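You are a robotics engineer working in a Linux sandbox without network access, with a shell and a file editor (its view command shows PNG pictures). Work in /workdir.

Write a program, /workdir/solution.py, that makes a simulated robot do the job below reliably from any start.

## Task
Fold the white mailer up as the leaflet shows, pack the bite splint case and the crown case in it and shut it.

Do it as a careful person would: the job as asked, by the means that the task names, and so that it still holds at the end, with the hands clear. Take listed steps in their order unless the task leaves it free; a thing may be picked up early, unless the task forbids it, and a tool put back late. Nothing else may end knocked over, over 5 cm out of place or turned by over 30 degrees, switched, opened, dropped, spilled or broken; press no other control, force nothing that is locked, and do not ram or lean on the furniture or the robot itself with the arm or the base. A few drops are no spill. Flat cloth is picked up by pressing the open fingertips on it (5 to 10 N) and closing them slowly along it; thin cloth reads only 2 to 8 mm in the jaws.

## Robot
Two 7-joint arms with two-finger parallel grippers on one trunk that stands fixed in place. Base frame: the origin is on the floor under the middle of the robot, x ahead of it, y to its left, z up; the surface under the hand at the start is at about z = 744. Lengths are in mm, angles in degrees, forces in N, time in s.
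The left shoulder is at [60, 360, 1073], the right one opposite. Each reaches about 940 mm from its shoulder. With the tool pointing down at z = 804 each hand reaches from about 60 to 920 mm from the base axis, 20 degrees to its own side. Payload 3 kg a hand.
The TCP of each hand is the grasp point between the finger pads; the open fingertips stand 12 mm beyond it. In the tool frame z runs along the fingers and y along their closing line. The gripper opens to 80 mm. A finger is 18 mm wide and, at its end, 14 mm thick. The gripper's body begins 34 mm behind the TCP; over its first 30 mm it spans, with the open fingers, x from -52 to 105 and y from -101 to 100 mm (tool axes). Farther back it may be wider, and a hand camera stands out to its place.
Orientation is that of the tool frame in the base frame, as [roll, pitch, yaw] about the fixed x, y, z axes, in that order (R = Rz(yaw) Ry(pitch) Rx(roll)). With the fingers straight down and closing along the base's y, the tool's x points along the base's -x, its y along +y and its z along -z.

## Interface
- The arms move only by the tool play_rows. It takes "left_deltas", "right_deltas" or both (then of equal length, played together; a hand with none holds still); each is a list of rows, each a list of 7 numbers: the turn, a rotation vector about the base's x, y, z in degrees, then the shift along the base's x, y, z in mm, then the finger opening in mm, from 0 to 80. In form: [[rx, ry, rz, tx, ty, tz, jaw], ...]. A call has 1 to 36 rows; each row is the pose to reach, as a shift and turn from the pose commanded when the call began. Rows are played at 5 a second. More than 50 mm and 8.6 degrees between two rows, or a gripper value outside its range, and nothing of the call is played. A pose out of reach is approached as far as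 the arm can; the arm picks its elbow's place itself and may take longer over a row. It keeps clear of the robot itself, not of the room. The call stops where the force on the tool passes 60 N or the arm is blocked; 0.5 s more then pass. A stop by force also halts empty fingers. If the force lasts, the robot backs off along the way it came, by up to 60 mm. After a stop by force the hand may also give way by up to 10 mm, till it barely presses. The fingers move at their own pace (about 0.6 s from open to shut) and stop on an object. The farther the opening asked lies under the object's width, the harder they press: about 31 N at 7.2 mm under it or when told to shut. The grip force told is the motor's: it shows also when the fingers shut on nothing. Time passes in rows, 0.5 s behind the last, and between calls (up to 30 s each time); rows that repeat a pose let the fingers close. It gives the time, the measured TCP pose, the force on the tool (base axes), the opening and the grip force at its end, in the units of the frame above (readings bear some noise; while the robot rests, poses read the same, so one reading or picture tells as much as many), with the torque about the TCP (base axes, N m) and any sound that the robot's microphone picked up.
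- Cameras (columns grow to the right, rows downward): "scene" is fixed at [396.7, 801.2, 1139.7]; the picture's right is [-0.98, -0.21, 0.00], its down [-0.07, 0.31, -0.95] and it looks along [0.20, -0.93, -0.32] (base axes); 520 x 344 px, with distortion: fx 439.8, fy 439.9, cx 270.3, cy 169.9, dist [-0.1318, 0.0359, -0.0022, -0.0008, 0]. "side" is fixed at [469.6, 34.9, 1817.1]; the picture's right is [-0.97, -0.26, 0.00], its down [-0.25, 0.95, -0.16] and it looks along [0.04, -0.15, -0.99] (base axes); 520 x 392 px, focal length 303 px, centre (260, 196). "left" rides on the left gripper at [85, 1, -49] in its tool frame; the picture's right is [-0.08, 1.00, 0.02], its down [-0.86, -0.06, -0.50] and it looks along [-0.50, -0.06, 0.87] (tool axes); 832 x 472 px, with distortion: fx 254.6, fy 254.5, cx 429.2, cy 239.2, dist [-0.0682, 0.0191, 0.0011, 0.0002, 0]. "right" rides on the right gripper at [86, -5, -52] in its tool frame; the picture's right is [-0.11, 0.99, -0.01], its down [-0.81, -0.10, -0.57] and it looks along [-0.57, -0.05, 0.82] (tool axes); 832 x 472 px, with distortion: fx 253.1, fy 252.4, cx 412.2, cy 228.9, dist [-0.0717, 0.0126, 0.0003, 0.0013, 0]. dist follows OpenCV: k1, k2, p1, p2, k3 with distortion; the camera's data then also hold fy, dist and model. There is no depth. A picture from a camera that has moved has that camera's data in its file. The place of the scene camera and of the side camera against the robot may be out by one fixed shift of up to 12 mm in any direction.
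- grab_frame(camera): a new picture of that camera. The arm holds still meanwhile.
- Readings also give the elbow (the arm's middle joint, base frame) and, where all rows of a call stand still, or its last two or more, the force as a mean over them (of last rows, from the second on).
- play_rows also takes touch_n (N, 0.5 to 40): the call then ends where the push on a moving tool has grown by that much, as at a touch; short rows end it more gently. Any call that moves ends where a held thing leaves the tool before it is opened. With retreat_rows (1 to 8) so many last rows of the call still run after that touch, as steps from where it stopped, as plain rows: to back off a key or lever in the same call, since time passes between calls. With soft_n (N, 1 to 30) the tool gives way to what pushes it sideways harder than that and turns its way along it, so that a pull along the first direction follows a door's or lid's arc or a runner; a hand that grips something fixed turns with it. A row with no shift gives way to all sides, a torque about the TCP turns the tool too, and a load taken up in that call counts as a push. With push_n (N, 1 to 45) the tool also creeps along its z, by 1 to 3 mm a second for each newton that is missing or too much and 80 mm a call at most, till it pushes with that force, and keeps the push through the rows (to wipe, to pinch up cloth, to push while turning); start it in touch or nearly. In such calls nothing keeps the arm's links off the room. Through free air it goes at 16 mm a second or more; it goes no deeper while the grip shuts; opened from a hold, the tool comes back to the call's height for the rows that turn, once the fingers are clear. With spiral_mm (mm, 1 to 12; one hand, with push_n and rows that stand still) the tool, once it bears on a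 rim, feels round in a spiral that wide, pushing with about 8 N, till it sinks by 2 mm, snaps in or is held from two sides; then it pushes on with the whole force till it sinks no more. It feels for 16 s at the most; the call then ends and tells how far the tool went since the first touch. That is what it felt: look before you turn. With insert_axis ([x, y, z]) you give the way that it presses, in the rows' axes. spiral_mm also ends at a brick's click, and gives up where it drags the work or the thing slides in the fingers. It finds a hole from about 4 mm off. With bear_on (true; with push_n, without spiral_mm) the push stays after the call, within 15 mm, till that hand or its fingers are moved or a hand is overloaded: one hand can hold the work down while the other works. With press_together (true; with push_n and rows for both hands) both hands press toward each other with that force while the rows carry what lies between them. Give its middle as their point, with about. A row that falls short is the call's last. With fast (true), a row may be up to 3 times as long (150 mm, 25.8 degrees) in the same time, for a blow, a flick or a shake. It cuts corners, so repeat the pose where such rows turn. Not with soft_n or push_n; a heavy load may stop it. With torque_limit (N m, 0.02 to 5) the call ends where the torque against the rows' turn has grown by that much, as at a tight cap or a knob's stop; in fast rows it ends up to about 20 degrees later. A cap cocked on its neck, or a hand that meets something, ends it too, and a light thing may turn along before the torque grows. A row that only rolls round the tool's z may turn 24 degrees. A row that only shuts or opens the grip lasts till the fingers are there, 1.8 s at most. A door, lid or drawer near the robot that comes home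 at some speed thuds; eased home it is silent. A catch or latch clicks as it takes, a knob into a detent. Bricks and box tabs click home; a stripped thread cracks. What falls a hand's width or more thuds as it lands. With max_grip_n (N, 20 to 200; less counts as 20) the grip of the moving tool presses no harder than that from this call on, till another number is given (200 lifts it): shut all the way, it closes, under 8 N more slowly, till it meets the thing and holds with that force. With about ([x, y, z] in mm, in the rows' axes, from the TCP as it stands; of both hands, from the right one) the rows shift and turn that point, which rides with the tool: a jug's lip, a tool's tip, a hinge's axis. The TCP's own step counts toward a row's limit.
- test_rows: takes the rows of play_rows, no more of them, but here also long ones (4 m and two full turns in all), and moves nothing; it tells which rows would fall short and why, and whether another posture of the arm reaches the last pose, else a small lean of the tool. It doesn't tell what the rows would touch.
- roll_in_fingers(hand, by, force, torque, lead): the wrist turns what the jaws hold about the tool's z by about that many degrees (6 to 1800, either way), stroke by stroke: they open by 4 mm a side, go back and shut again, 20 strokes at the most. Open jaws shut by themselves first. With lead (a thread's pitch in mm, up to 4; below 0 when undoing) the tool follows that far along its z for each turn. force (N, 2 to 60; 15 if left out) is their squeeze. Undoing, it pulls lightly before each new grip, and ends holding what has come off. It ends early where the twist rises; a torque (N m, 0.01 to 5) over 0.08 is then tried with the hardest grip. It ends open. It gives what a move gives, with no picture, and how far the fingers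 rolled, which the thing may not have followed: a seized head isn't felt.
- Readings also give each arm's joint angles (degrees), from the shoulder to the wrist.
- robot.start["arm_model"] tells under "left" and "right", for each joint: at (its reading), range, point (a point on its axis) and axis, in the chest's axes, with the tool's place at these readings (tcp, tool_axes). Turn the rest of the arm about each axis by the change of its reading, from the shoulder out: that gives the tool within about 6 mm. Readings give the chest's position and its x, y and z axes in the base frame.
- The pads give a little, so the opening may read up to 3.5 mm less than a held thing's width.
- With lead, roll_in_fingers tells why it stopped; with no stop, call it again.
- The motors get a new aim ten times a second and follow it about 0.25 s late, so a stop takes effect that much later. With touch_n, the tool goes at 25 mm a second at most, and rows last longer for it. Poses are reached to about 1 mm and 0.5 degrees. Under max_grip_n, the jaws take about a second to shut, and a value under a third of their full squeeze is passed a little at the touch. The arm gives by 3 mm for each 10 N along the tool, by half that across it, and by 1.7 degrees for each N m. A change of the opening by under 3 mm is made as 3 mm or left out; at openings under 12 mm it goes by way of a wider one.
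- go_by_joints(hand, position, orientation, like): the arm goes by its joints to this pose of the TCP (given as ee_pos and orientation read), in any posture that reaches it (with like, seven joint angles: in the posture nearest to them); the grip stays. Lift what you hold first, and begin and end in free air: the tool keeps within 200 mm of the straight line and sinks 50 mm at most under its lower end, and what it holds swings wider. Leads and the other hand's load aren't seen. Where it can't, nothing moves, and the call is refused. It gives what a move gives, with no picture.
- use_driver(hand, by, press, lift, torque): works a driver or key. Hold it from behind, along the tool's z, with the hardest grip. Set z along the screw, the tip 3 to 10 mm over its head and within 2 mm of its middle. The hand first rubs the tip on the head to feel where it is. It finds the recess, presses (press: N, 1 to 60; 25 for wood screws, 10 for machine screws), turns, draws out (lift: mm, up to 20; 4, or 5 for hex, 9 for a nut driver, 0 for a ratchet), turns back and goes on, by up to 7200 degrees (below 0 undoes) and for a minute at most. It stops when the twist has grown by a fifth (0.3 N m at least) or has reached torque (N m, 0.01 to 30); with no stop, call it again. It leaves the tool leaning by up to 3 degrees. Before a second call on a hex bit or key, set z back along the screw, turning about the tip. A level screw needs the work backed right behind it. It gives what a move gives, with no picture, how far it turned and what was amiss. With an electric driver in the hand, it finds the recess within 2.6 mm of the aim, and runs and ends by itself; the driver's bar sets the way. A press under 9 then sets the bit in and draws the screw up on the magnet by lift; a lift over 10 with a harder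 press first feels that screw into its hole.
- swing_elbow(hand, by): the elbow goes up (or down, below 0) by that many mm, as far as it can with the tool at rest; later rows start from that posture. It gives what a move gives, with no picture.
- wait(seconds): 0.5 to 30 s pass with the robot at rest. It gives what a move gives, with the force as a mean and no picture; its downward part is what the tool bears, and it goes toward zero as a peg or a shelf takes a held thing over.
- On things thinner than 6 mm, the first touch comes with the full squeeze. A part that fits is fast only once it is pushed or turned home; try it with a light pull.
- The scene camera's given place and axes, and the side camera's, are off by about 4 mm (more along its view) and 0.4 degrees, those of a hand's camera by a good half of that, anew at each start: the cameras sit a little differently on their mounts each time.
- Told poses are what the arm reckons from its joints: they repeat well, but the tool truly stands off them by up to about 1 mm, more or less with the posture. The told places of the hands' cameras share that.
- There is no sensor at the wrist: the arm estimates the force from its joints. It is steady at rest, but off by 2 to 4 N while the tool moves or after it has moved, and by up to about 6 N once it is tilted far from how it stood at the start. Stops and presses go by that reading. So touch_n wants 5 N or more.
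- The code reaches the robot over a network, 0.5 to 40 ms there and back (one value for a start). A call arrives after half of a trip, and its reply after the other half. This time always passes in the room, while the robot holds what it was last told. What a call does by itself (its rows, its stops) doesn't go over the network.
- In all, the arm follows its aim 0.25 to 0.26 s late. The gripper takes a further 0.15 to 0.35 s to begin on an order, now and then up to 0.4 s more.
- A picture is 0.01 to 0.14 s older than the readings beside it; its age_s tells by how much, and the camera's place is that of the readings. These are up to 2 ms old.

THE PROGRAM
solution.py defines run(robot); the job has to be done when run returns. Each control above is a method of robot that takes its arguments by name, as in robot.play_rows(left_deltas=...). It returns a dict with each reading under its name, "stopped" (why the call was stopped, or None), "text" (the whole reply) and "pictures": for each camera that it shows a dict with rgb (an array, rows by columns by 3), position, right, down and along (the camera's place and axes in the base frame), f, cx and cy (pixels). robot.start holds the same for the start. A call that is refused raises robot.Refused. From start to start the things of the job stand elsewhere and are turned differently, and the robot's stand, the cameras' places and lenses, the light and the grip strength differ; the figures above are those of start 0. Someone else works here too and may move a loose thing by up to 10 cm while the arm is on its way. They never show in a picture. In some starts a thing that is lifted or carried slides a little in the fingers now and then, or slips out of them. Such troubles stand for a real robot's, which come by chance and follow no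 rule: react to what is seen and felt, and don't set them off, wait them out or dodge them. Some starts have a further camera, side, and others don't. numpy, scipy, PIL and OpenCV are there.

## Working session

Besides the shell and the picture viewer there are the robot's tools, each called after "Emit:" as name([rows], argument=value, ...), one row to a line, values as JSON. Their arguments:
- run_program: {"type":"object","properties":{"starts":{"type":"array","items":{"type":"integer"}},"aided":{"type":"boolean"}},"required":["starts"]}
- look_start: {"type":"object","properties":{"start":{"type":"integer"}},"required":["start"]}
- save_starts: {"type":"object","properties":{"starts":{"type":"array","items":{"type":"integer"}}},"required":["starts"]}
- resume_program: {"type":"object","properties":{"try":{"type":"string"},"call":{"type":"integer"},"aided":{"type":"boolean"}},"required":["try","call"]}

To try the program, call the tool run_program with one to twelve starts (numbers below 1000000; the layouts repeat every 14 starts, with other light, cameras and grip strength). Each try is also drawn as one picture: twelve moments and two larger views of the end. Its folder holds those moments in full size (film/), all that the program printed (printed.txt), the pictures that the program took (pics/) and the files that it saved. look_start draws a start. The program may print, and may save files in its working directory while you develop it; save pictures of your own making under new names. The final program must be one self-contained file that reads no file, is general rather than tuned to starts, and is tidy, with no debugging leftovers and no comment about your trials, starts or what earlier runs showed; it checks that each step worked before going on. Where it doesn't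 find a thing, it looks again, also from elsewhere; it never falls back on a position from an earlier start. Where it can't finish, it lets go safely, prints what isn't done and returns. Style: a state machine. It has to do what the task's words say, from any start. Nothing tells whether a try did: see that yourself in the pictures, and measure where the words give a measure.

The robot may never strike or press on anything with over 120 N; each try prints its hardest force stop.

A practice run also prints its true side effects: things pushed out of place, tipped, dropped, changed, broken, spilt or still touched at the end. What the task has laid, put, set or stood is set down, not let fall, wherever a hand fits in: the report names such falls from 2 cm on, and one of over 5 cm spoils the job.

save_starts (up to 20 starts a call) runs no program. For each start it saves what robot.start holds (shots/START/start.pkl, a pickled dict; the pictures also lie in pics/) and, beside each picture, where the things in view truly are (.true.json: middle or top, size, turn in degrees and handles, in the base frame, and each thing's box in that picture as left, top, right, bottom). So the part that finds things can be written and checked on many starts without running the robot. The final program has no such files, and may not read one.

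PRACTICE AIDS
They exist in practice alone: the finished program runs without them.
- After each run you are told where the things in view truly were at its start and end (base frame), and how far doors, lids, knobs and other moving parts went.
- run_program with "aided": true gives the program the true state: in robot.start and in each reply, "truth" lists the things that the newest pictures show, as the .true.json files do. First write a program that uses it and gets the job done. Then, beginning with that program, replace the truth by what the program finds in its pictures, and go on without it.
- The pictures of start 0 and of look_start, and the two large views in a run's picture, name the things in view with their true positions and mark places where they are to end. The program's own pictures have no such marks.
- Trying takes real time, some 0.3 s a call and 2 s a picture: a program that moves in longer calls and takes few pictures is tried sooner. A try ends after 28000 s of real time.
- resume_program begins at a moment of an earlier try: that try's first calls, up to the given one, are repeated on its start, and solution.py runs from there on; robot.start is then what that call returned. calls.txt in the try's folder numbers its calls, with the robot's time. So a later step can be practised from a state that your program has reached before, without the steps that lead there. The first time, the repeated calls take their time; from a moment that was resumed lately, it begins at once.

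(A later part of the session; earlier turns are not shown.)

Emit:
run_program(starts=[48,49,50,51,52,53,54,55], aided=true)

```text
start 48: the program ran to its end; ended at 1052 s after 477 calls; force stops 0; side effects: none; picture: runs/066_start48/film.png
truly, at the start (base frame, mm): white mailer middle [555.0, -98.0, 736.0], turned -128.0 degrees; bite splint case middle [805.0, 145.0, 745.0], turned 122.0 degrees; white mailer inside top [559.0, -101.0, 738.0], turned -128.0 degrees; crown case middle [419.0, -453.0, 744.0], turned -146.0 degrees; white mailer right inner wall middle [439.0, -247.0, 736.0], turned to 0.0 degrees (shut 90.0, open 0.0); white mailer right wall top middle [460.0, -220.0, 736.0], turned to 0.0 degrees (shut 90.0, open 0.0); white mailer right outer wall middle [481.0, -192.0, 736.0], turned to -0.0 degrees (shut 90.0, open 0.0); white mailer right back ear middle [556.0, -238.0, 736.0], turned to 0.0 degrees (shut 90.0, open 0.0); white mailer right lid wing middle [631.0, -285.0, 736.0], turned to 0.0 degrees (shut 90.0, open 0.0); white mailer right front ear middle [419.0, -131.0, 736.0], turned to -0.0 degrees (shut 90.0, open 0.0); white mailer back wall middle [625.0, -153.0, 736.0], turned to -0.0 degrees (shut 90.0, open 0.0); white mailer lid middle [693.0, -206.0, 736.0], turned to -0.0 degrees (shut 90.0, open 0.0); white mailer front wall middle [487.0, -44.0, 736.0], turned to 0.0 degrees (shut 90.0, open 0.0); white mailer tuck flap middle [758.0, -257.0, 736.0], turned to -0.0 degrees (shut 90.0, open 0.0); white mailer left back ear middle [692.0, -65.0, 736.0], turned to 0.0 degrees (shut 90.0, open 0.0)
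truly, at the end (base frame, mm): white mailer middle [575.0, -61.0, 736.0], turned -94.0 degrees; bite splint case middle [573.0, -28.0, 748.0], turned 176.0 degrees; white mailer inside top [579.0, -61.0, 738.0], turned -94.0 degrees; crown case middle [571.0, -87.0, 747.0], turned -94.0 degrees; white mailer left wall top middle [581.0, 24.0, 799.0], turned to 87.8 degrees (shut 90.0, open 0.0); white mailer right wall top middle [569.0, -146.0, 799.0], turned to 93.6 degrees (shut 90.0, open 0.0); white mailer left front ear middle [550.0, 26.0, 767.0], turned to 89.6 degrees (shut 90.0, open 0.0); white mailer right front ear middle [537.0, -143.0, 767.0], turned to 90.0 degrees (shut 90.0, open 0.0); white mailer left outer wall middle [582.0, 27.0, 768.0], turned to 89.6 degrees (shut 90.0, open 0.0); white mailer left lid wing middle [582.0, 13.0, 774.0], turned to 96.9 degrees (shut 90.0, open 0.0); white mailer right outer wall middle [568.0, -149.0, 768.0], turned to 89.6 degrees (shut 90.0, open 0.0); white mailer right lid wing middle [571.0, -135.0, 774.0], turned to 97.4 degrees (shut 90.0, open 0.0); white mailer left inner wall middle [581.0, 20.0, 768.0], turned to 91.5 degrees (shut 90.0, open 0.0); white mailer right inner wall middle [569.0, -142.0, 768.0], turned to 85.7 degrees (shut 90.0, open 0.0); white mailer left back ear middle [612.0, 22.0, 766.0], turned to 89.5 degrees (shut 90.0, open 0.0); white mailer right back ear middle [599.0, -148.0, 766.0], turned to 90.1 degrees (shut 90.0, open 0.0)
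truly, parts that move: white mailer right inner wall turns from 90 (shut) to 0 (open) degrees: 0 at the start, 0 to 110.4 on the way, 85.7 at the end; white mailer right wall top turns from 90 (shut) to 0 (open) degrees: 0 at the start, 0 to 94.9 on the way, 93.6 at the end; white mailer right outer wall turns from 90 (shut) to 0 (open) degrees: -0 at the start, -0 to 90.5 on the way, 89.6 at the end; white mailer right back ear turns from 90 (shut) to 0 (open) degrees: 0 at the start, 0 to 159.7 on the way, 90.1 at the end; white mailer right lid wing turns from 90 (shut) to 0 (open) degrees: 0 at the start, -0.4 to 164 on the way, 97.4 at the end; white mailer right front ear turns from 90 (shut) to 0 (open) degrees: -0 at the start, -0 to 159.1 on the way, 90 at the end; white mailer back wall turns from 90 (shut) to 0 (open) degrees: -0 at the start, -0 to 90.9 on the way, 90.9 at the end; white mailer lid turns from 90 (shut) to 0 (open) degrees: -0 at the start, -1.4 to 91.5 on the way, 91.5 at the end

start 49: the program ran to its end; ended at 1071 s after 492 calls; force stops 1, the hardest at 60 N; side effects: none; picture: runs/066_start49/film.png
truly, at the start (base frame, mm): white mailer middle [638.0, 131.0, 732.0], turned -154.0 degrees; bite splint case middle [610.0, -256.0, 740.0], turned -21.0 degrees; white mailer inside top [640.0, 127.0, 733.0], turned -154.0 degrees; crown case middle [468.0, 306.0, 739.0], turned 71.0 degrees; white mailer right lid wing middle [626.0, -71.0, 732.0], turned to 0.0 degrees (shut 90.0, open 0.0); white mailer front wall middle [599.0, 209.0, 732.0], turned to 0.0 degrees (shut 90.0, open 0.0); white mailer right back ear middle [578.0, 4.0, 732.0], turned to 0.0 degrees (shut 90.0, open 0.0); white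 mailer tuck flap middle [752.0, -100.0, 732.0], turned to -0.0 degrees (shut 90.0, open 0.0); white mailer right front ear middle [501.0, 159.0, 732.0], turned to -0.0 degrees (shut 90.0, open 0.0); white mailer lid middle [715.0, -26.0, 732.0], turned to -0.0 degrees (shut 90.0, open 0.0); white mailer left front ear middle [698.0, 257.0, 732.0], turned to -0.0 degrees (shut 90.0, open 0.0); white mailer back wall middle [677.0, 52.0, 732.0], turned to -0.0 degrees (shut 90.0, open 0.0); white mailer right inner wall middle [468.0, 47.0, 732.0], turned to 0.0 degrees (shut 90.0, open 0.0); white mailer right wall top middle [499.0, 62.0, 732.0], turned to -0.0 degrees (shut 90.0, open 0.0); white mailer right outer wall middle [530.0, 77.0, 732.0], turned to -0.0 degrees (shut 90.0, open 0.0); white mailer left lid wing middle [805.0, 19.0, 732.0], turned to 0.0 degrees (shut 90.0, open 0.0)
truly, at the end (base frame, mm): white mailer middle [569.0, -9.0, 732.0], turned -89.0 degrees; bite splint case middle [568.0, -40.0, 743.0], turned 0.0 degrees; white mailer inside top [573.0, -9.0, 733.0], turned -89.0 degrees; crown case middle [566.0, 15.0, 742.0], turned 90.0 degrees; white mailer right wall top middle [570.0, -94.0, 795.0], turned to 92.2 degrees (shut 90.0, open 0.0); white mailer left wall top middle [568.0, 76.0, 795.0], turned to 88.1 degrees (shut 90.0, open 0.0); white mailer right front ear middle [539.0, -95.0, 762.0], turned to 89.5 degrees (shut 90.0, open 0.0); white mailer left front ear middle [536.0, 76.0, 762.0], turned to 89.5 degrees (shut 90.0, open 0.0); white mailer right lid wing middle [572.0, -85.0, 770.0], turned to 92.8 degrees (shut 90.0, open 0.0); white mailer right outer wall middle [570.0, -97.0, 764.0], turned to 89.6 degrees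 (shut 90.0, open 0.0); white mailer left outer wall middle [568.0, 80.0, 764.0], turned to 89.6 degrees (shut 90.0, open 0.0); white mailer left lid wing middle [569.0, 66.0, 770.0], turned to 95.1 degrees (shut 90.0, open 0.0); white mailer right inner wall middle [570.0, -90.0, 764.0], turned to 87.1 degrees (shut 90.0, open 0.0); white mailer left inner wall middle [568.0, 72.0, 764.0], turned to 91.3 degrees (shut 90.0, open 0.0); white mailer right back ear middle [602.0, -94.0, 762.0], turned to 89.5 degrees (shut 90.0, open 0.0); white mailer left back ear middle [599.0, 77.0, 762.0], turned to 89.5 degrees (shut 90.0, open 0.0)
truly, parts that move: white mailer right lid wing turns from 90 (shut) to 0 (open) degrees: 0 at the start, 0 to 160.9 on the way, 92.8 at the end; white mailer front wall turns from 90 (shut) to 0 (open) degrees: 0 at the start, 0 to 92.4 on the way, 89.9 at the end; white mailer right back ear turns from 90 (shut) to 0 (open) degrees: 0 at the start, 0 to 158.4 on the way, 89.5 at the end; white mailer tuck flap turns from 90 (shut) to 0 (open) degrees: -0 at the start, -0 to 111.9 on the way, 88.1 at the end; white mailer right front ear turns from 90 (shut) to 0 (open) degrees: -0 at the start, -0 to 157.8 on the way, 89.5 at the end; white mailer lid turns from 90 (shut) to 0 (open) degrees: -0 at the start, -2.1 to 91.5 on the way, 91.5 at the end; white mailer left front ear turns from 90 (shut) to 0 (open) degrees: -0 at the start, -0 to 153.9 on the way, 89.5 at the end; white mailer back wall turns from 90 (shut) to 0 (open) degrees: -0 at the start, -0 to 90.4 on the way, 90.4 at the end

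start 50: the program ran to its end; ended at 1439 s after 579 calls; force stops 0; side effects: mailer hangs over the edge; picture: runs/066_start50/film.png
truly, at the start (base frame, mm): white mailer middle [643.0, -117.0, 741.0], turned 159.0 degrees; bite splint case middle [570.0, 128.0, 749.0], turned 145.0 degrees; white mailer inside top [642.0, -121.0, 742.0], turned 159.0 degrees; crown case middle [468.0, -472.0, 748.0], turned -74.0 degrees; white mailer tuck flap middle [551.0, -357.0, 741.0], turned to -0.0 degrees (shut 90.0, open 0.0); white mailer lid middle [581.0, -280.0, 741.0], turned to -0.0 degrees (shut 90.0, open 0.0); white mailer right front ear middle [572.0, 3.0, 741.0], turned to -0.0 degrees (shut 90.0, open 0.0); white mailer right inner wall middle [467.0, -49.0, 741.0], turned to -0.0 degrees (shut 90.0, open 0.0); white mailer right wall top middle [499.0, -61.0, 741.0], turned to -0.0 degrees (shut 90.0, open 0.0); white mailer right lid wing middle [487.0, -244.0, 741.0], turned to 0.0 degrees (shut 90.0, open 0.0); white mailer left lid wing middle [674.0, -316.0, 741.0], turned to 0.0 degrees (shut 90.0, open 0.0); white mailer right outer wall middle [531.0, -74.0, 741.0], turned to -0.0 degrees (shut 90.0, open 0.0); white mailer back wall middle [612.0, -199.0, 741.0], turned to -0.0 degrees (shut 90.0, open 0.0); white mailer front wall middle [675.0, -35.0, 741.0], turned to 0.0 degrees (shut 90.0, open 0.0); white mailer right back ear middle [510.0, -158.0, 741.0], turned to 0.0 degrees (shut 90.0, open 0.0); white mailer left back ear middle [715.0, -238.0, 741.0], turned to 0.0 degrees (shut 90.0, open 0.0)
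truly, at the end (base frame, mm): white mailer middle [476.0, -45.0, 741.0], turned -98.0 degrees; bite splint case middle [795.0, 158.0, 749.0], turned 145.0 degrees; white mailer inside top [480.0, -46.0, 742.0], turned -98.0 degrees; crown case middle [468.0, -472.0, 748.0], turned -74.0 degrees; white mailer right inner wall middle [462.0, -152.0, 802.0], turned to 74.1 degrees (shut 90.0, open 0.0); white mailer right wall top middle [458.0, -180.0, 786.0], turned to 40.2 degrees (shut 90.0, open 0.0); white mailer left front ear middle [434.0, 46.0, 780.0], turned to 91.8 degrees (shut 90.0, open 0.0); white mailer right front ear middle [411.0, -121.0, 780.0], turned to 92.8 degrees (shut 90.0, open 0.0); white mailer right outer wall middle [461.0, -156.0, 762.0], turned to 41.3 degrees (shut 90.0, open 0.0); white mailer right back ear middle [528.0, -139.0, 779.0], turned to 88.0 degrees (shut 90.0, open 0.0); white mailer left back ear middle [551.0, 28.0, 779.0], turned to 94.6 degrees (shut 90.0, open 0.0); white mailer right lid wing middle [610.0, -165.0, 815.0], turned to -0.6 degrees (shut 90.0, open 0.0); white mailer left outer wall middle [493.0, 74.0, 741.0], turned to 0.0 degrees (shut 90.0, open 0.0); white mailer left wall top middle [497.0, 108.0, 741.0], turned to -0.2 degrees (shut 90.0, open 0.0); white mailer front wall middle [402.0, -35.0, 766.0], turned to 53.3 degrees (shut 90.0, open 0.0); white mailer left inner wall middle [502.0, 142.0, 741.0], turned to 0.1 degrees (shut 90.0, open 0.0)
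truly, parts that move: white mailer tuck flap turns from 90 (shut) to 0 (open) degrees: -0 at the start, -0 to -0 on the way, -0 at the end; white mailer lid turns from 90 (shut) to 0 (open) degrees: -0 at the start, -2.5 to 0.1 on the way, -0.9 at the end; white mailer right front ear turns from 90 (shut) to 0 (open) degrees: -0 at the start, -0 to 156.6 on the way, 92.8 at the end; white mailer right inner wall turns from 90 (shut) to 0 (open) degrees: -0 at the start, -0 to 137.9 on the way, 74.1 at the end; white mailer right wall top turns from 90 (shut) to 0 (open) degrees: -0 at the start, -0 to 70.8 on the way, 40.2 at the end; white mailer right lid wing turns from 90 (shut) to 0 (open) degrees: 0 at the start, -0.6 to 0.1 on the way, -0.6 at the end; white mailer left lid wing turns from 90 (shut) to 0 (open) degrees: 0 at the start, 0 to 0.1 on the way, 0.1 at the end; white mailer right outer wall turns from 90 (shut) to 0 (open) degrees: -0 at the start, -0 to 90.6 on the way, 41.3 at the end

start 51: the program ran to its end; ended at 1078 s after 477 calls; force stops 0; side effects: none; picture: runs/066_start51/film.png
truly, at the start (base frame, mm): white mailer middle [625.0, 101.0, 736.0], turned -180.0 degrees; bite splint case middle [719.0, 318.0, 745.0], turned -120.0 degrees; white mailer inside top [625.0, 97.0, 738.0], turned -180.0 degrees; crown case middle [593.0, -334.0, 743.0], turned 151.0 degrees; white mailer tuck flap middle [625.0, -157.0, 736.0], turned to -0.0 degrees (shut 90.0, open 0.0); white mailer right lid wing middle [524.0, -74.0, 736.0], turned to 0.0 degrees (shut 90.0, open 0.0); white mailer lid middle [625.0, -74.0, 736.0], turned to -0.0 degrees (shut 90.0, open 0.0); white mailer left lid wing middle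 [725.0, -74.0, 736.0], turned to 0.0 degrees (shut 90.0, open 0.0); white mailer back wall middle [625.0, 12.0, 736.0], turned to -0.0 degrees (shut 90.0, open 0.0); white mailer right back ear middle [515.0, 14.0, 736.0], turned to 0.0 degrees (shut 90.0, open 0.0); steriliser box middle [613.0, 660.0, 769.0], turned 13.0 degrees; white mailer left back ear middle [735.0, 14.0, 736.0], turned to 0.0 degrees (shut 90.0, open 0.0); white mailer right outer wall middle [505.0, 100.0, 736.0], turned to -0.0 degrees (shut 90.0, open 0.0); white mailer right wall top middle [470.0, 100.0, 736.0], turned to -0.0 degrees (shut 90.0, open 0.0); white mailer right inner wall middle [436.0, 100.0, 736.0], turned to -0.0 degrees (shut 90.0, open 0.0)
truly, at the end (base frame, mm): white mailer middle [571.0, 0.0, 736.0], turned -92.0 degrees; bite splint case middle [569.0, 37.0, 748.0], turned 177.0 degrees; white mailer inside top [575.0, 0.0, 738.0], turned -92.0 degrees; crown case middle [567.0, -26.0, 746.0], turned 177.0 degrees; white mailer left wall top middle [574.0, 85.0, 799.0], turned to 89.6 degrees (shut 90.0, open 0.0); white mailer right wall top middle [567.0, -85.0, 799.0], turned to 91.3 degrees (shut 90.0, open 0.0); white mailer left front ear middle [542.0, 86.0, 767.0], turned to 89.5 degrees (shut 90.0, open 0.0); white mailer right front ear middle [535.0, -84.0, 767.0], turned to 89.5 degrees (shut 90.0, open 0.0); white mailer left outer wall middle [574.0, 89.0, 768.0], turned to 89.6 degrees (shut 90.0, open 0.0); white mailer left lid wing middle [575.0, 75.0, 774.0], turned to 93.9 degrees (shut 90.0, open 0.0); white mailer right outer wall middle [567.0, -88.0, 768.0], turned to 89.6 degrees (shut 90.0, open 0.0); white mailer right lid wing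 middle [569.0, -75.0, 774.0], turned to 94.2 degrees (shut 90.0, open 0.0); white mailer left inner wall middle [574.0, 81.0, 768.0], turned to 89.8 degrees (shut 90.0, open 0.0); white mailer right inner wall middle [567.0, -81.0, 768.0], turned to 88.1 degrees (shut 90.0, open 0.0); white mailer left back ear middle [605.0, 84.0, 766.0], turned to 89.5 degrees (shut 90.0, open 0.0); white mailer right back ear middle [598.0, -86.0, 766.0], turned to 89.5 degrees (shut 90.0, open 0.0)
truly, parts that move: white mailer tuck flap turns from 90 (shut) to 0 (open) degrees: -0 at the start, -0.2 to 111.9 on the way, 88.1 at the end; white mailer right lid wing turns from 90 (shut) to 0 (open) degrees: 0 at the start, 0 to 164 on the way, 94.2 at the end; white mailer lid turns from 90 (shut) to 0 (open) degrees: -0 at the start, -1.5 to 91.5 on the way, 91.4 at the end; white mailer left lid wing turns from 90 (shut) to 0 (open) degrees: 0 at the start, 0 to 158.2 on the way, 93.9 at the end; white mailer back wall turns from 90 (shut) to 0 (open) degrees: -0 at the start, -0 to 90.9 on the way, 90.9 at the end; white mailer right back ear turns from 90 (shut) to 0 (open) degrees: 0 at the start, 0 to 158.3 on the way, 89.5 at the end; white mailer left back ear turns from 90 (shut) to 0 (open) degrees: 0 at the start, 0 to 160.8 on the way, 89.5 at the end; white mailer right outer wall turns from 90 (shut) to 0 (open) degrees: -0 at the start, -0 to 90.5 on the way, 89.6 at the end

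start 52: the program ran to its end; ended at 1323 s after 616 calls; force stops 1, the hardest at 60 N; side effects: none; picture: runs/066_start52/film.png
truly, at the start (base frame, mm): white mailer middle [600.0, 163.0, 750.0], turned -69.0 degrees; bite splint case middle [626.0, 500.0, 759.0], turned -177.0 degrees; white mailer inside top [604.0, 164.0, 751.0], turned -69.0 degrees; crown case middle [677.0, -132.0, 757.0], turned -135.0 degrees; white mailer right inner wall middle [669.0, -14.0, 750.0], turned to 0.0 degrees (shut 90.0, open 0.0); white mailer right wall top middle [657.0, 18.0, 750.0], turned to 0.0 degrees (shut 90.0, open 0.0); white mailer right outer wall middle [644.0, 51.0, 750.0], turned to -0.0 degrees (shut 90.0, open 0.0); white mailer right front ear middle [560.0, 29.0, 750.0], turned to -0.0 degrees (shut 90.0, open 0.0); white mailer right back ear middle [721.0, 92.0, 750.0], turned to 0.0 degrees (shut 90.0, open 0.0); white mailer right lid wing middle [800.0, 133.0, 750.0], turned to 0.0 degrees (shut 90.0, open 0.0); white mailer front wall middle [519.0, 131.0, 750.0], turned to 0.0 degrees (shut 90.0, open 0.0); white mailer back wall middle [682.0, 195.0, 750.0], turned to -0.0 degrees (shut 90.0, open 0.0); white mailer left inner wall middle [531.0, 339.0, 750.0], turned to 0.0 degrees (shut 90.0, open 0.0); white mailer left front ear middle [480.0, 233.0, 750.0], turned to -0.0 degrees (shut 90.0, open 0.0); white mailer left wall top middle [544.0, 307.0, 750.0], turned to 0.0 degrees (shut 90.0, open 0.0); white mailer lid middle [763.0, 226.0, 750.0], turned to -0.0 degrees (shut 90.0, open 0.0)
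truly, at the end (base frame, mm): white mailer middle [605.0, 20.0, 750.0], turned -111.0 degrees; bite splint case middle [613.0, 54.0, 762.0], turned 160.0 degrees; white mailer inside top [609.0, 19.0, 751.0], turned -111.0 degrees; crown case middle [594.0, 0.0, 760.0], turned 160.0 degrees; white mailer right wall top middle [575.0, -60.0, 813.0], turned to 88.7 degrees (shut 90.0, open 0.0); white mailer left wall top middle [635.0, 100.0, 813.0], turned to 92.4 degrees (shut 90.0, open 0.0); white mailer right front ear middle [545.0, -48.0, 780.0], turned to 89.5 degrees (shut 90.0, open 0.0); white mailer left front ear middle [605.0, 111.0, 780.0], turned to 89.5 degrees (shut 90.0, open 0.0); white mailer right lid wing middle [579.0, -50.0, 788.0], turned to 95.0 degrees (shut 90.0, open 0.0); white mailer left lid wing middle [633.0, 90.0, 788.0], turned to 94.4 degrees (shut 90.0, open 0.0); white mailer right outer wall middle [574.0, -63.0, 781.0], turned to 89.6 degrees (shut 90.0, open 0.0); white mailer left outer wall middle [636.0, 103.0, 781.0], turned to 89.6 degrees (shut 90.0, open 0.0); white mailer right inner wall middle [576.0, -56.0, 782.0], turned to 90.7 degrees (shut 90.0, open 0.0); white mailer left inner wall middle [634.0, 96.0, 781.0], turned to 87.0 degrees (shut 90.0, open 0.0); white mailer right back ear middle [604.0, -71.0, 779.0], turned to 89.5 degrees (shut 90.0, open 0.0); white mailer left back ear middle [664.0, 89.0, 779.0], turned to 89.5 degrees (shut 90.0, open 0.0)
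truly, parts that move: white mailer right inner wall turns from 90 (shut) to 0 (open) degrees: 0 at the start, 0 to 133.9 on the way, 90.7 at the end; white mailer right wall top turns from 90 (shut) to 0 (open) degrees: 0 at the start, -0.4 to 91 on the way, 88.7 at the end; white mailer right outer wall turns from 90 (shut) to 0 (open) degrees: -0 at the start, -0 to 90.5 on the way, 89.6 at the end; white mailer right front ear turns from 90 (shut) to 0 (open) degrees: -0 at the start, -0 to 160.3 on the way, 89.5 at the end; white mailer right back ear turns from 90 (shut) to 0 (open) degrees: 0 at the start, 0 to 159.4 on the way, 89.5 at the end; white mailer right lid wing turns from 90 (shut) to 0 (open) degrees: 0 at the start, 0 to 160.1 on the way, 95 at the end; white mailer front wall turns from 90 (shut) to 0 (open) degrees: 0 at the start, -0.1 to 92.5 on the way, 89.5 at the end; white mailer back wall turns from 90 (shut) to 0 (open) degrees: -0 at the start, -0 to 91.2 on the way, 90.9 at the end

start 53: the program ran to its end; ended at 1157 s after 540 calls; force stops 0; side effects: none; picture: runs/066_start53/film.png
truly, at the start (base frame, mm): white mailer middle [614.0, 134.0, 736.0], turned -79.0 degrees; bite splint case middle [764.0, -119.0, 744.0], turned 118.0 degrees; white mailer inside top [618.0, 135.0, 737.0], turned -79.0 degrees; crown case middle [496.0, 419.0, 744.0], turned 100.0 degrees; white mailer right inner wall middle [650.0, -52.0, 736.0], turned to 0.0 degrees (shut 90.0, open 0.0); white mailer left inner wall middle [578.0, 320.0, 736.0], turned to 0.0 degrees (shut 90.0, open 0.0); white mailer left wall top middle [585.0, 286.0, 736.0], turned to 0.0 degrees (shut 90.0, open 0.0); white mailer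 right wall top middle [644.0, -18.0, 736.0], turned to 0.0 degrees (shut 90.0, open 0.0); white mailer left outer wall middle [591.0, 252.0, 736.0], turned to -0.0 degrees (shut 90.0, open 0.0); white mailer left front ear middle [508.0, 225.0, 736.0], turned to -0.0 degrees (shut 90.0, open 0.0); white mailer right outer wall middle [637.0, 16.0, 736.0], turned to -0.0 degrees (shut 90.0, open 0.0); white mailer left back ear middle [678.0, 259.0, 736.0], turned to 0.0 degrees (shut 90.0, open 0.0); white mailer right front ear middle [550.0, 10.0, 736.0], turned to -0.0 degrees (shut 90.0, open 0.0); white mailer right back ear middle [720.0, 43.0, 736.0], turned to 0.0 degrees (shut 90.0, open 0.0); white mailer front wall middle [528.0, 117.0, 736.0], turned to 0.0 degrees (shut 90.0, open 0.0); white mailer back wall middle [701.0, 151.0, 736.0], turned to -0.0 degrees (shut 90.0, open 0.0)
truly, at the end (base frame, mm): white mailer middle [556.0, -2.0, 736.0], turned -90.0 degrees; bite splint case middle [555.0, -38.0, 747.0], turned -180.0 degrees; white mailer inside top [560.0, -2.0, 737.0], turned -90.0 degrees; crown case middle [553.0, 22.0, 747.0], turned 89.0 degrees; white mailer left wall top middle [556.0, 83.0, 799.0], turned to 88.0 degrees (shut 90.0, open 0.0); white mailer right wall top middle [555.0, -87.0, 799.0], turned to 85.7 degrees (shut 90.0, open 0.0); white mailer left front ear middle [525.0, 84.0, 766.0], turned to 89.5 degrees (shut 90.0, open 0.0); white mailer right front ear middle [524.0, -87.0, 766.0], turned to 89.5 degrees (shut 90.0, open 0.0); white mailer left lid wing middle [557.0, 74.0, 774.0], turned to 93.0 degrees (shut 90.0, open 0.0); white mailer left outer wall middle [556.0, 87.0, 768.0], turned to 89.6 degrees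 (shut 90.0, open 0.0); white mailer right lid wing middle [557.0, -77.0, 774.0], turned to 94.9 degrees (shut 90.0, open 0.0); white mailer right outer wall middle [555.0, -90.0, 768.0], turned to 89.6 degrees (shut 90.0, open 0.0); white mailer left inner wall middle [556.0, 80.0, 768.0], turned to 91.3 degrees (shut 90.0, open 0.0); white mailer right inner wall middle [555.0, -83.0, 769.0], turned to 93.6 degrees (shut 90.0, open 0.0); white mailer left back ear middle [587.0, 83.0, 766.0], turned to 89.5 degrees (shut 90.0, open 0.0); white mailer right back ear middle [586.0, -87.0, 766.0], turned to 89.5 degrees (shut 90.0, open 0.0)
truly, parts that move: white mailer right inner wall turns from 90 (shut) to 0 (open) degrees: 0 at the start, 0 to 131 on the way, 93.6 at the end; white mailer left inner wall turns from 90 (shut) to 0 (open) degrees: 0 at the start, 0 to 138.4 on the way, 91.3 at the end; white mailer left wall top turns from 90 (shut) to 0 (open) degrees: 0 at the start, -0.4 to 90.4 on the way, 88 at the end; white mailer right wall top turns from 90 (shut) to 0 (open) degrees: 0 at the start, 0 to 89.3 on the way, 85.7 at the end; white mailer left outer wall turns from 90 (shut) to 0 (open) degrees: -0 at the start, -0.5 to 90.5 on the way, 89.6 at the end; white mailer left front ear turns from 90 (shut) to 0 (open) degrees: -0 at the start, -0.1 to 158.5 on the way, 89.5 at the end; white mailer right outer wall turns from 90 (shut) to 0 (open) degrees: -0 at the start, -0 to 90.5 on the way, 89.6 at the end; white mailer left back ear turns from 90 (shut) to 0 (open) degrees: 0 at the start, 0 to 159.9 on the way, 89.5 at the end

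start 54: the program ran to its end; ended at 1170 s after 532 calls; force stops 1, the hardest at 60 N; side effects: none; picture: runs/066_start54/film.png
truly, at the start (base frame, mm): white mailer middle [710.0, 157.0, 750.0], turned 48.0 degrees; bite splint case middle [662.0, 477.0, 759.0], turned -131.0 degrees; white mailer inside top [707.0, 160.0, 752.0], turned 48.0 degrees; crown case middle [837.0, -48.0, 758.0], turned 72.0 degrees; white mailer tuck flap middle [520.0, 331.0, 750.0], turned to -0.0 degrees (shut 90.0, open 0.0); white mailer lid middle [581.0, 275.0, 750.0], turned to -0.0 degrees (shut 90.0, open 0.0); white mailer right lid wing middle [649.0, 349.0, 750.0], turned to 0.0 degrees (shut 90.0, open 0.0); white mailer left lid wing middle [514.0, 201.0, 750.0], turned to 0.0 degrees (shut 90.0, open 0.0); white mailer back wall middle [645.0, 217.0, 750.0], turned to -0.0 degrees (shut 90.0, open 0.0); white mailer right back ear middle [720.0, 297.0, 750.0], turned to 0.0 degrees (shut 90.0, open 0.0); white mailer left back ear middle [572.0, 135.0, 750.0], turned to 0.0 degrees (shut 90.0, open 0.0); white mailer right outer wall middle [791.0, 246.0, 750.0], turned to -0.0 degrees (shut 90.0, open 0.0); white mailer left outer wall middle [629.0, 69.0, 750.0], turned to -0.0 degrees (shut 90.0, open 0.0); white mailer right wall top middle [815.0, 272.0, 750.0], turned to 0.0 degrees (shut 90.0, open 0.0); white mailer left wall top middle [606.0, 43.0, 750.0], turned to 0.0 degrees (shut 90.0, open 0.0); white mailer right inner wall middle [838.0, 297.0, 750.0], turned to 0.0 degrees (shut 90.0, open 0.0)
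truly, at the end (base frame, mm): white mailer middle [578.0, -4.0, 750.0], turned -94.0 degrees; bite splint case middle [579.0, 33.0, 762.0], turned 176.0 degrees; white mailer inside top [582.0, -4.0, 752.0], turned -94.0 degrees; crown case middle [573.0, -29.0, 761.0], turned 86.0 degrees; white mailer left wall top middle [584.0, 81.0, 814.0], turned to 86.4 degrees (shut 90.0, open 0.0); white mailer right wall top middle [571.0, -89.0, 813.0], turned to 91.1 degrees (shut 90.0, open 0.0); white mailer left front ear middle [552.0, 83.0, 781.0], turned to 89.5 degrees (shut 90.0, open 0.0); white mailer right front ear middle [540.0, -86.0, 781.0], turned to 89.5 degrees (shut 90.0, open 0.0); white mailer left outer wall middle [584.0, 84.0, 782.0], turned to 89.6 degrees (shut 90.0, open 0.0); white mailer right outer wall middle [571.0, -92.0, 782.0], turned to 89.6 degrees (shut 90.0, open 0.0); white mailer left lid wing middle [584.0, 71.0, 788.0], turned to 95.4 degrees (shut 90.0, open 0.0); white mailer right lid wing middle [573.0, -78.0, 788.0], turned to 95.6 degrees (shut 90.0, open 0.0); white mailer left inner wall middle [584.0, 77.0, 783.0], turned to 93.0 degrees (shut 90.0, open 0.0); white mailer right inner wall middle [572.0, -85.0, 782.0], turned to 88.3 degrees (shut 90.0, open 0.0); white mailer left back ear middle [615.0, 79.0, 780.0], turned to 89.5 degrees (shut 90.0, open 0.0); white mailer right back ear middle [602.0, -91.0, 780.0], turned to 89.5 degrees (shut 90.0, open 0.0)
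truly, parts that move: white mailer tuck flap turns from 90 (shut) to 0 (open) degrees: -0 at the start, -1.4 to 116.2 on the way, 88.1 at the end; white mailer lid turns from 90 (shut) to 0 (open) degrees: -0 at the start, -1.3 to 91.5 on the way, 91.5 at the end; white mailer right lid wing turns from 90 (shut) to 0 (open) degrees: 0 at the start, -0.1 to 160.9 on the way, 95.6 at the end; white mailer left lid wing turns from 90 (shut) to 0 (open) degrees: 0 at the start, 0 to 160.6 on the way, 95.4 at the end; white mailer back wall turns from 90 (shut) to 0 (open) degrees: -0 at the start, -0 to 90.9 on the way, 90.9 at the end; white mailer right back ear turns from 90 (shut) to 0 (open) degrees: 0 at the start, 0 to 159.9 on the way, 89.5 at the end; white mailer left back ear turns from 90 (shut) to 0 (open) degrees: 0 at the start, 0 to 160.2 on the way, 89.5 at the end; white mailer right outer wall turns from 90 (shut) to 0 (open) degrees: -0 at the start, -0 to 90.5 on the way, 89.6 at the end

start 55: the program ran to its end; ended at 1450 s after 667 calls; force stops 1, the hardest at 60 N; side effects: none; picture: runs/066_start55/film.png
truly, at the start (base frame, mm): white mailer middle [667.0, -262.0, 736.0], turned 132.0 degrees; bite splint case middle [699.0, 62.0, 745.0], turned 54.0 degrees; white mailer inside top [664.0, -265.0, 738.0], turned 132.0 degrees; crown case middle [642.0, -532.0, 743.0], turned -54.0 degrees; white mailer right inner wall middle [541.0, -121.0, 736.0], turned to 0.0 degrees (shut 90.0, open 0.0); white mailer right wall top middle [563.0, -147.0, 736.0], turned to 0.0 degrees (shut 90.0, open 0.0); white mailer right front ear middle [658.0, -122.0, 736.0], turned to -0.0 degrees (shut 90.0, open 0.0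); white mailer right outer wall middle [587.0, -173.0, 736.0], turned to -0.0 degrees (shut 90.0, open 0.0); white mailer tuck flap middle [476.0, -434.0, 736.0], turned to -0.0 degrees (shut 90.0, open 0.0); white mailer left lid wing middle [604.0, -453.0, 736.0], turned to 0.0 degrees (shut 90.0, open 0.0); white mailer lid middle [538.0, -379.0, 736.0], turned to -0.0 degrees (shut 90.0, open 0.0); white mailer right back ear middle [529.0, -238.0, 736.0], turned to 0.0 degrees (shut 90.0, open 0.0); white mailer front wall middle [732.0, -203.0, 736.0], turned to 0.0 degrees (shut 90.0, open 0.0); white mailer right lid wing middle [470.0, -304.0, 736.0], turned to 0.0 degrees (shut 90.0, open 0.0); white mailer back wall middle [602.0, -321.0, 736.0], turned to -0.0 degrees (shut 90.0, open 0.0); white mailer left back ear middle [676.0, -402.0, 736.0], turned to 0.0 degrees (shut 90.0, open 0.0)
truly, at the end (base frame, mm): white mailer middle [587.0, -31.0, 736.0], turned -83.0 degrees; bite splint case middle [578.0, 1.0, 748.0], turned 7.0 degrees; white mailer inside top [591.0, -31.0, 738.0], turned -83.0 degrees; crown case middle [589.0, -59.0, 746.0], turned 7.0 degrees; white mailer right lid wing middle [600.0, -105.0, 827.0], turned to 95.8 degrees (shut 90.0, open 0.0); white mailer left lid wing middle [581.0, 43.0, 827.0], turned to 95.5 degrees (shut 90.0, open 0.0); white mailer right wall top middle [598.0, -116.0, 799.0], turned to 91.3 degrees (shut 90.0, open 0.0); white mailer left wall top middle [575.0, 53.0, 799.0], turned to 92.7 degrees (shut 90.0, open 0.0); white mailer tuck flap middle [546.0, -37.0, 878.0], turned to 61.4 degrees (shut 90.0, open 0.0); white mailer right front ear middle [567.0, -120.0, 766.0], turned to 90.0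 degrees (shut 90.0, open 0.0); white mailer left front ear middle [545.0, 49.0, 766.0], turned to 89.5 degrees (shut 90.0, open 0.0); white mailer right outer wall middle [598.0, -119.0, 768.0], turned to 89.6 degrees (shut 90.0, open 0.0); white mailer left outer wall middle [575.0, 56.0, 768.0], turned to 89.6 degrees (shut 90.0, open 0.0); white mailer right inner wall middle [597.0, -112.0, 768.0], turned to 88.0 degrees (shut 90.0, open 0.0); white mailer left inner wall middle [576.0, 49.0, 768.0], turned to 86.6 degrees (shut 90.0, open 0.0); white mailer lid middle [608.0, -29.0, 841.0], turned to 40.4 degrees (shut 90.0, open 0.0)
truly, parts that move: white mailer right inner wall turns from 90 (shut) to 0 (open) degrees: 0 at the start, 0 to 109.2 on the way, 88 at the end; white mailer right wall top turns from 90 (shut) to 0 (open) degrees: 0 at the start, 0 to 92.6 on the way, 91.3 at the end; white mailer right front ear turns from 90 (shut) to 0 (open) degrees: -0 at the start, -0 to 160.2 on the way, 90 at the end; white mailer right outer wall turns from 90 (shut) to 0 (open) degrees: -0 at the start, -0 to 90.4 on the way, 89.6 at the end; white mailer tuck flap turns from 90 (shut) to 0 (open) degrees: -0 at the start, -1.4 to 118.1 on the way, 61.4 at the end; white mailer left lid wing turns from 90 (shut) to 0 (open) degrees: 0 at the start, 0 to 161 on the way, 95.5 at the end; white mailer lid turns from 90 (shut) to 0 (open) degrees: -0 at the start, -1.9 to 86.7 on the way, 40.4 at the end; white mailer right back ear turns from 90 (shut) to 0 (open) degrees: 0 at the start, 0 to 161.1 on the way, 89.9 at the end
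```

```bash
cd /workdir && ./lg 8 | sed -E 's/ \.[0-9]+(\/[A-Za-z]+=-?[0-9]+)*//g'
```

```text
#### 066_start49
 [sv 0] [sv 21] [sv 37] [cal 43] [ears 65]
  NOTE 76 crease_ear:989 row 18 (right hand): limit at 60 N [FW 144] [BW 180] [R1 226] cc253
  look 260 moved 3.9,2.6 0.2 L 610 @-5.6,0.4,-0.0 y-0.2 B=84 [R2 262] cc296 [pack 305] [pack 325]
  case crown None [pack 352] HL372
pack: the case has slipped out of the fingers [pack 379]
  case bite  err 4.4,-7.3 y2 -4.7,-7.9 [wing 388] [wing 408] [wing 428] [tuck 431] [shut 457] [inspect 485]
END t1071 Lw=95 Rw=93 Rt=92 Ri=87 bite  31,-1,12 y-1 crown -24,-2,11 y-1
#### 066_start51
 [sv 0] [sv 21] [sv 37] [cal 43] [ears 65] [FW 142] [BW 178] [R1 224] cc251 [R2 260] cc294 [pack 303] [pack 323] [pack 344] [pack 370] [wing 377] [wing 397] [wing 417] [tuck 420] [shut 444] [inspect 470]
END t1078 Lw=94 Rw=94 bite  -37,-3,13 y-1 crown 26,-2,11 y-1
#### 066_start48
 [sv 0] [sv 16] [cal 22] [ears 42] [FW 123] [BW 163] [R1 209] cc236 [R2 245] HL267 cc280 [pack 289]
  case crown None [pack 317] [pack 340] [pack 364] [wing 373] [wing 393] [wing 415] [tuck 418] [shut 442] [inspect 468]
END t1052 Lw=97 Rw=97 Rt=94 Ri=86 bite  -33,-4,13 y0 crown 26,-1,12 y0
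#### 066_start53
 [sv 0] [sv 21] [sv 37] [cal 43] [ears 65] [FW 140] [BW 176] [R1 222] cc267 [R2 276] cc306 [pack 315] [pack 335]
  case crown None [pack 362] HL384
pack: the case has slipped out of the fingers [pack 391] [pack 404] [pack 428] [wing 435] [wing 455] [wing 477] [tuck 480] [shut 504]
  NOTE 521 shut:1401 row 4 (left hand): the arm was blocked (hand on something outside)
  NOTE 522 shut:1401 row 2 (left hand): the arm was blocked (arm near the other arm)
  NOTE 523 shut:1401 row 3 (left hand): the arm was blocked (hand on something outside)
shut: row 3 (left hand): the arm was blocked (hand on something outside) [inspect 531]
END t1156 Lw=93 Rw=95 Rt=86 Ri=94 bite  36,-0,12 y0 crown -24,-3,12 y-1
#### 066_start54
 [sv 0] [sv 21] [sv 37] [sv 53] [cal 59] [ears 81] [FW 158] [BW 194]
  look 211 moved 1.9,2.0 -1.4 L 565 @-0.9,-2.6,-0.7 y0.5 F=54 B=14 [R1 240] cc267
  look 274 moved 2.2,3.3 0.8 L 595 @-4.7,-0.3,-0.7 y-0.5 B=87 [R2 276] HL298
  NOTE 310 press_tabs_home:1188 row 1 (right hand): limit at 60 N cc312 [pack 321]
  case bite  None HL343
pack: the case has slipped out of the fingers [pack 349] [pack 360] [pack 380] [pack 399] [pack 423] [wing 430] [wing 450] [wing 472] [tuck 475] [shut 501] [inspect 525]
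END t1170 Lw=95 Rw=96 Lt=86 Li=93 bite  -38,-1,13 y0 crown 25,-2,12 y0
#### 066_start52
 [sv 0] [sv 21] [sv 37] [cal 43] [ears 67] [FW 144] [BW 180] [R1 226] cc253 [R2 262]
  NOTE 279 roll_over:1161 row 10 (left hand): limit at 60 N cc298 [pack 307] [pack 327] [pack 348] [pack 372] [wing 379] [wing 399] [wing 419] [tuck 424] [shut 448] [inspect 472]
  look 476 moved 8.2,8.1 -9.1 L 1445 @0.4,0.1,-0.3 y-0.5 lid=54 tuck=46 Lw=94 Rw=95 Lt=93
  shape lid sprung [2791, 1896, 570, 1969] lid=54 tuck=46 Lw=94 Rw=95 Lt=93 Li=87 [shut 479]
shut: the tuck flap does not go in [inspect 506]
  shape lid sprung [2547, 2151, 1026, 1595] lid=43 tuck=52 Lw=94 Rw=95 Lt=92 Li=87 [shut 515]
shut: the tuck flap does not go in [inspect 542]
  shape lid sprung [2687, 2375, 1197, 1754] lid=42 tuck=61 Lw=94 Rw=95 Lt=92 Li=87 [shut 549]
shut: the tuck flap does not go in [inspect 576]
  look 580 moved 10.9,11.8 -10.8 L 1445 @0.7,-0.4,-0.3 y-0.3 lid=52 tuck=69 Lw=94 Rw=95 Lt=92
  shape lid sprung [2768, 1943, 632, 1856] lid=52 tuck=69 Lw=94 Rw=95 Lt=92 Li=87 [shut 583] [inspect 609]
END t1323 Lw=94 Rw=95 Lt=92 Li=87 bite  -34,-4,13 y1 crown 23,-3,11 y1
#### 066_start55
 [sv 0] [sv 21] [sv 37] [sv 53] [cal 59] [ears 83] [FW 156] [BW 194] [R1 240] cc259 [R2 268] HL290 cc303 [pack 312] [pack 332]
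  NOTE 344 slide:1222 the left forearm leant on something, up to 9 N
  NOTE 344 slide:1222 row 10 (right hand): limit at 60 N
  NOTE 345 slide:1222 the right forearm leant on something, up to 21 N
  NOTE 346 slide:1222 the left forearm leant on something, up to 26 N
  NOTE 346 slide:1222 row 1 (left hand): the arm was blocked (arm near the other arm)
  NOTE 347 slide:1222 the left forearm leant on something, up to 9 N [pack 356]
  case crown None [pack 386] [wing 393] [wing 413] [wing 433] [tuck 436] [shut 462] [inspect 488]
  shape lid sprung [3142, 2059, 659, 2353] lid=54 tuck=49 Lw=96 Rw=96 Lt=93 Li=86 [shut 495]
  NOTE 507 shut:1394 the left forearm leant on something, up to 29 N
shut: the tuck flap does not go in [inspect 522]
  shape lid sprung [2491, 2465, 1492, 1623] lid=41 tuck=55 Lw=96 Rw=96 Lt=93 Li=86 [shut 529]
shut: the tuck flap does not go in [inspect 556]
  shape lid sprung [2448, 2481, 1502, 1575] lid=40 tuck=54 Lw=96 Rw=96 Lt=93 Li=87 [shut 563]
shut: the tuck flap does not go in [inspect 590]
  shape lid sprung [2405, 2470, 1470, 1543] lid=40 tuck=53 Lw=96 Rw=96 Lt=93 Li=87 [shut 597]
shut: the tuck flap does not go in [inspect 624]
  shape lid sprung [2496, 2425, 1455, 1738] lid=40 tuck=59 Lw=96 Rw=96 Lt=93 Li=87 [shut 631]
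  look 640 moved -3.6,8.0 2.1 L 680 @-0.3,0.3,-0.8 y0.2 lid=45 tuck=60 Lw=96 Rw=96
shut: the tuck flap does not go in [inspect 658]
  shape lid sprung [2464, 2277, 1294, 1708] lid=40 tuck=61 Lw=96 Rw=96 Lt=93 Li=87
Not done: the step 'shut' and all that follows it. The mailer is not packed and shut.
END t1450 lid=40 tuck=61 Lw=96 Rw=96 Lt=93 Li=87 bite  -33,-4,13 y-1 crown 28,-1,11 y-1
#### 066_start50
 [sv 0] [sv 21] [sv 37] [sv 53] [cal 59] [ears 83]
  NOTE 98 crease_ear:993 row 35 (left hand): the arm was blocked (hand on something outside) [FW 161] [BW 201] [R1 247] HL261
  shape right outer wall sprung [3050, 1578, 1944]
  shape right outer wall sprung [3014, 1524, 1918]
  shape right outer wall sprung [2991, 1502, 1881] LFe=101 LBe=102
  shape right outer wall sprung [2999, 1520, 1881] LFe=103 LBe=104
roll first side: the tabs of the right wall do not stay home [BW 514]
  look 532 moved -6.6,-34.1 -5.1 L 405 @0.6,-0.7,-0.2 y-0.2 F=54 B=40 RBe=88 Ro=43 Rt=46 Ri=70 [R1 538]
  look 540 moved -3.9,-2.8 -0.8 L 415 @5.7,0.2,-0.2 y-0.5 F=92 B=40 Rt=32 Ri=62
  shape right outer wall sprung [2827, 1569, 1968] F=92 B=40 Rt=32 Ri=62
roll first side: the front and back walls are not upright [BW 543]
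  look 561 moved 0.0,0.0 0.0 L 135 @-6.2,-34.9,-0.2 y-5.4 F=54 B=40 RBe=88 Ro=39 Rt=45 Ri=74
raise back wall: the mailer is not where it was [BW 565]
  look 570 moved 0.0,0.0 0.0 L 300 @-3.4,-44.7,-0.2 y-3.4 F=53 RBe=88 Ro=41 Rt=40 Ri=74
raise back wall: the mailer is not where it was [BW 570]
  look 573 moved 0.0,0.0 0.0 L 300 @-3.4,-44.7,-0.2 y-3.4 F=53 RBe=88 Ro=41 Rt=40 Ri=74
raise back wall: the mailer is not where it was [BW 573]
  look 576 moved 0.0,0.0 0.0 L 295 @-3.4,-44.7,-0.2 y-3.4 F=53 RBe=88 Ro=41 Rt=40 Ri=74
raise back wall: the mailer is not where it was [BW 576]
  look 579 moved 0.0,0.0 0.0 L 270 @-3.4,-44.7,-0.2 y-3.4 F=53 RBe=88 Ro=41 Rt=40 Ri=74
raise back wall: the mailer is not where it was
Not done: the step 'raise back wall' and all that follows it. The mailer is not packed and shut.
END t1439 F=53 RBe=88 Ro=41 Rt=40 Ri=74 bite  -231,257,9 y-30 crown 423,-19,8 y21
```

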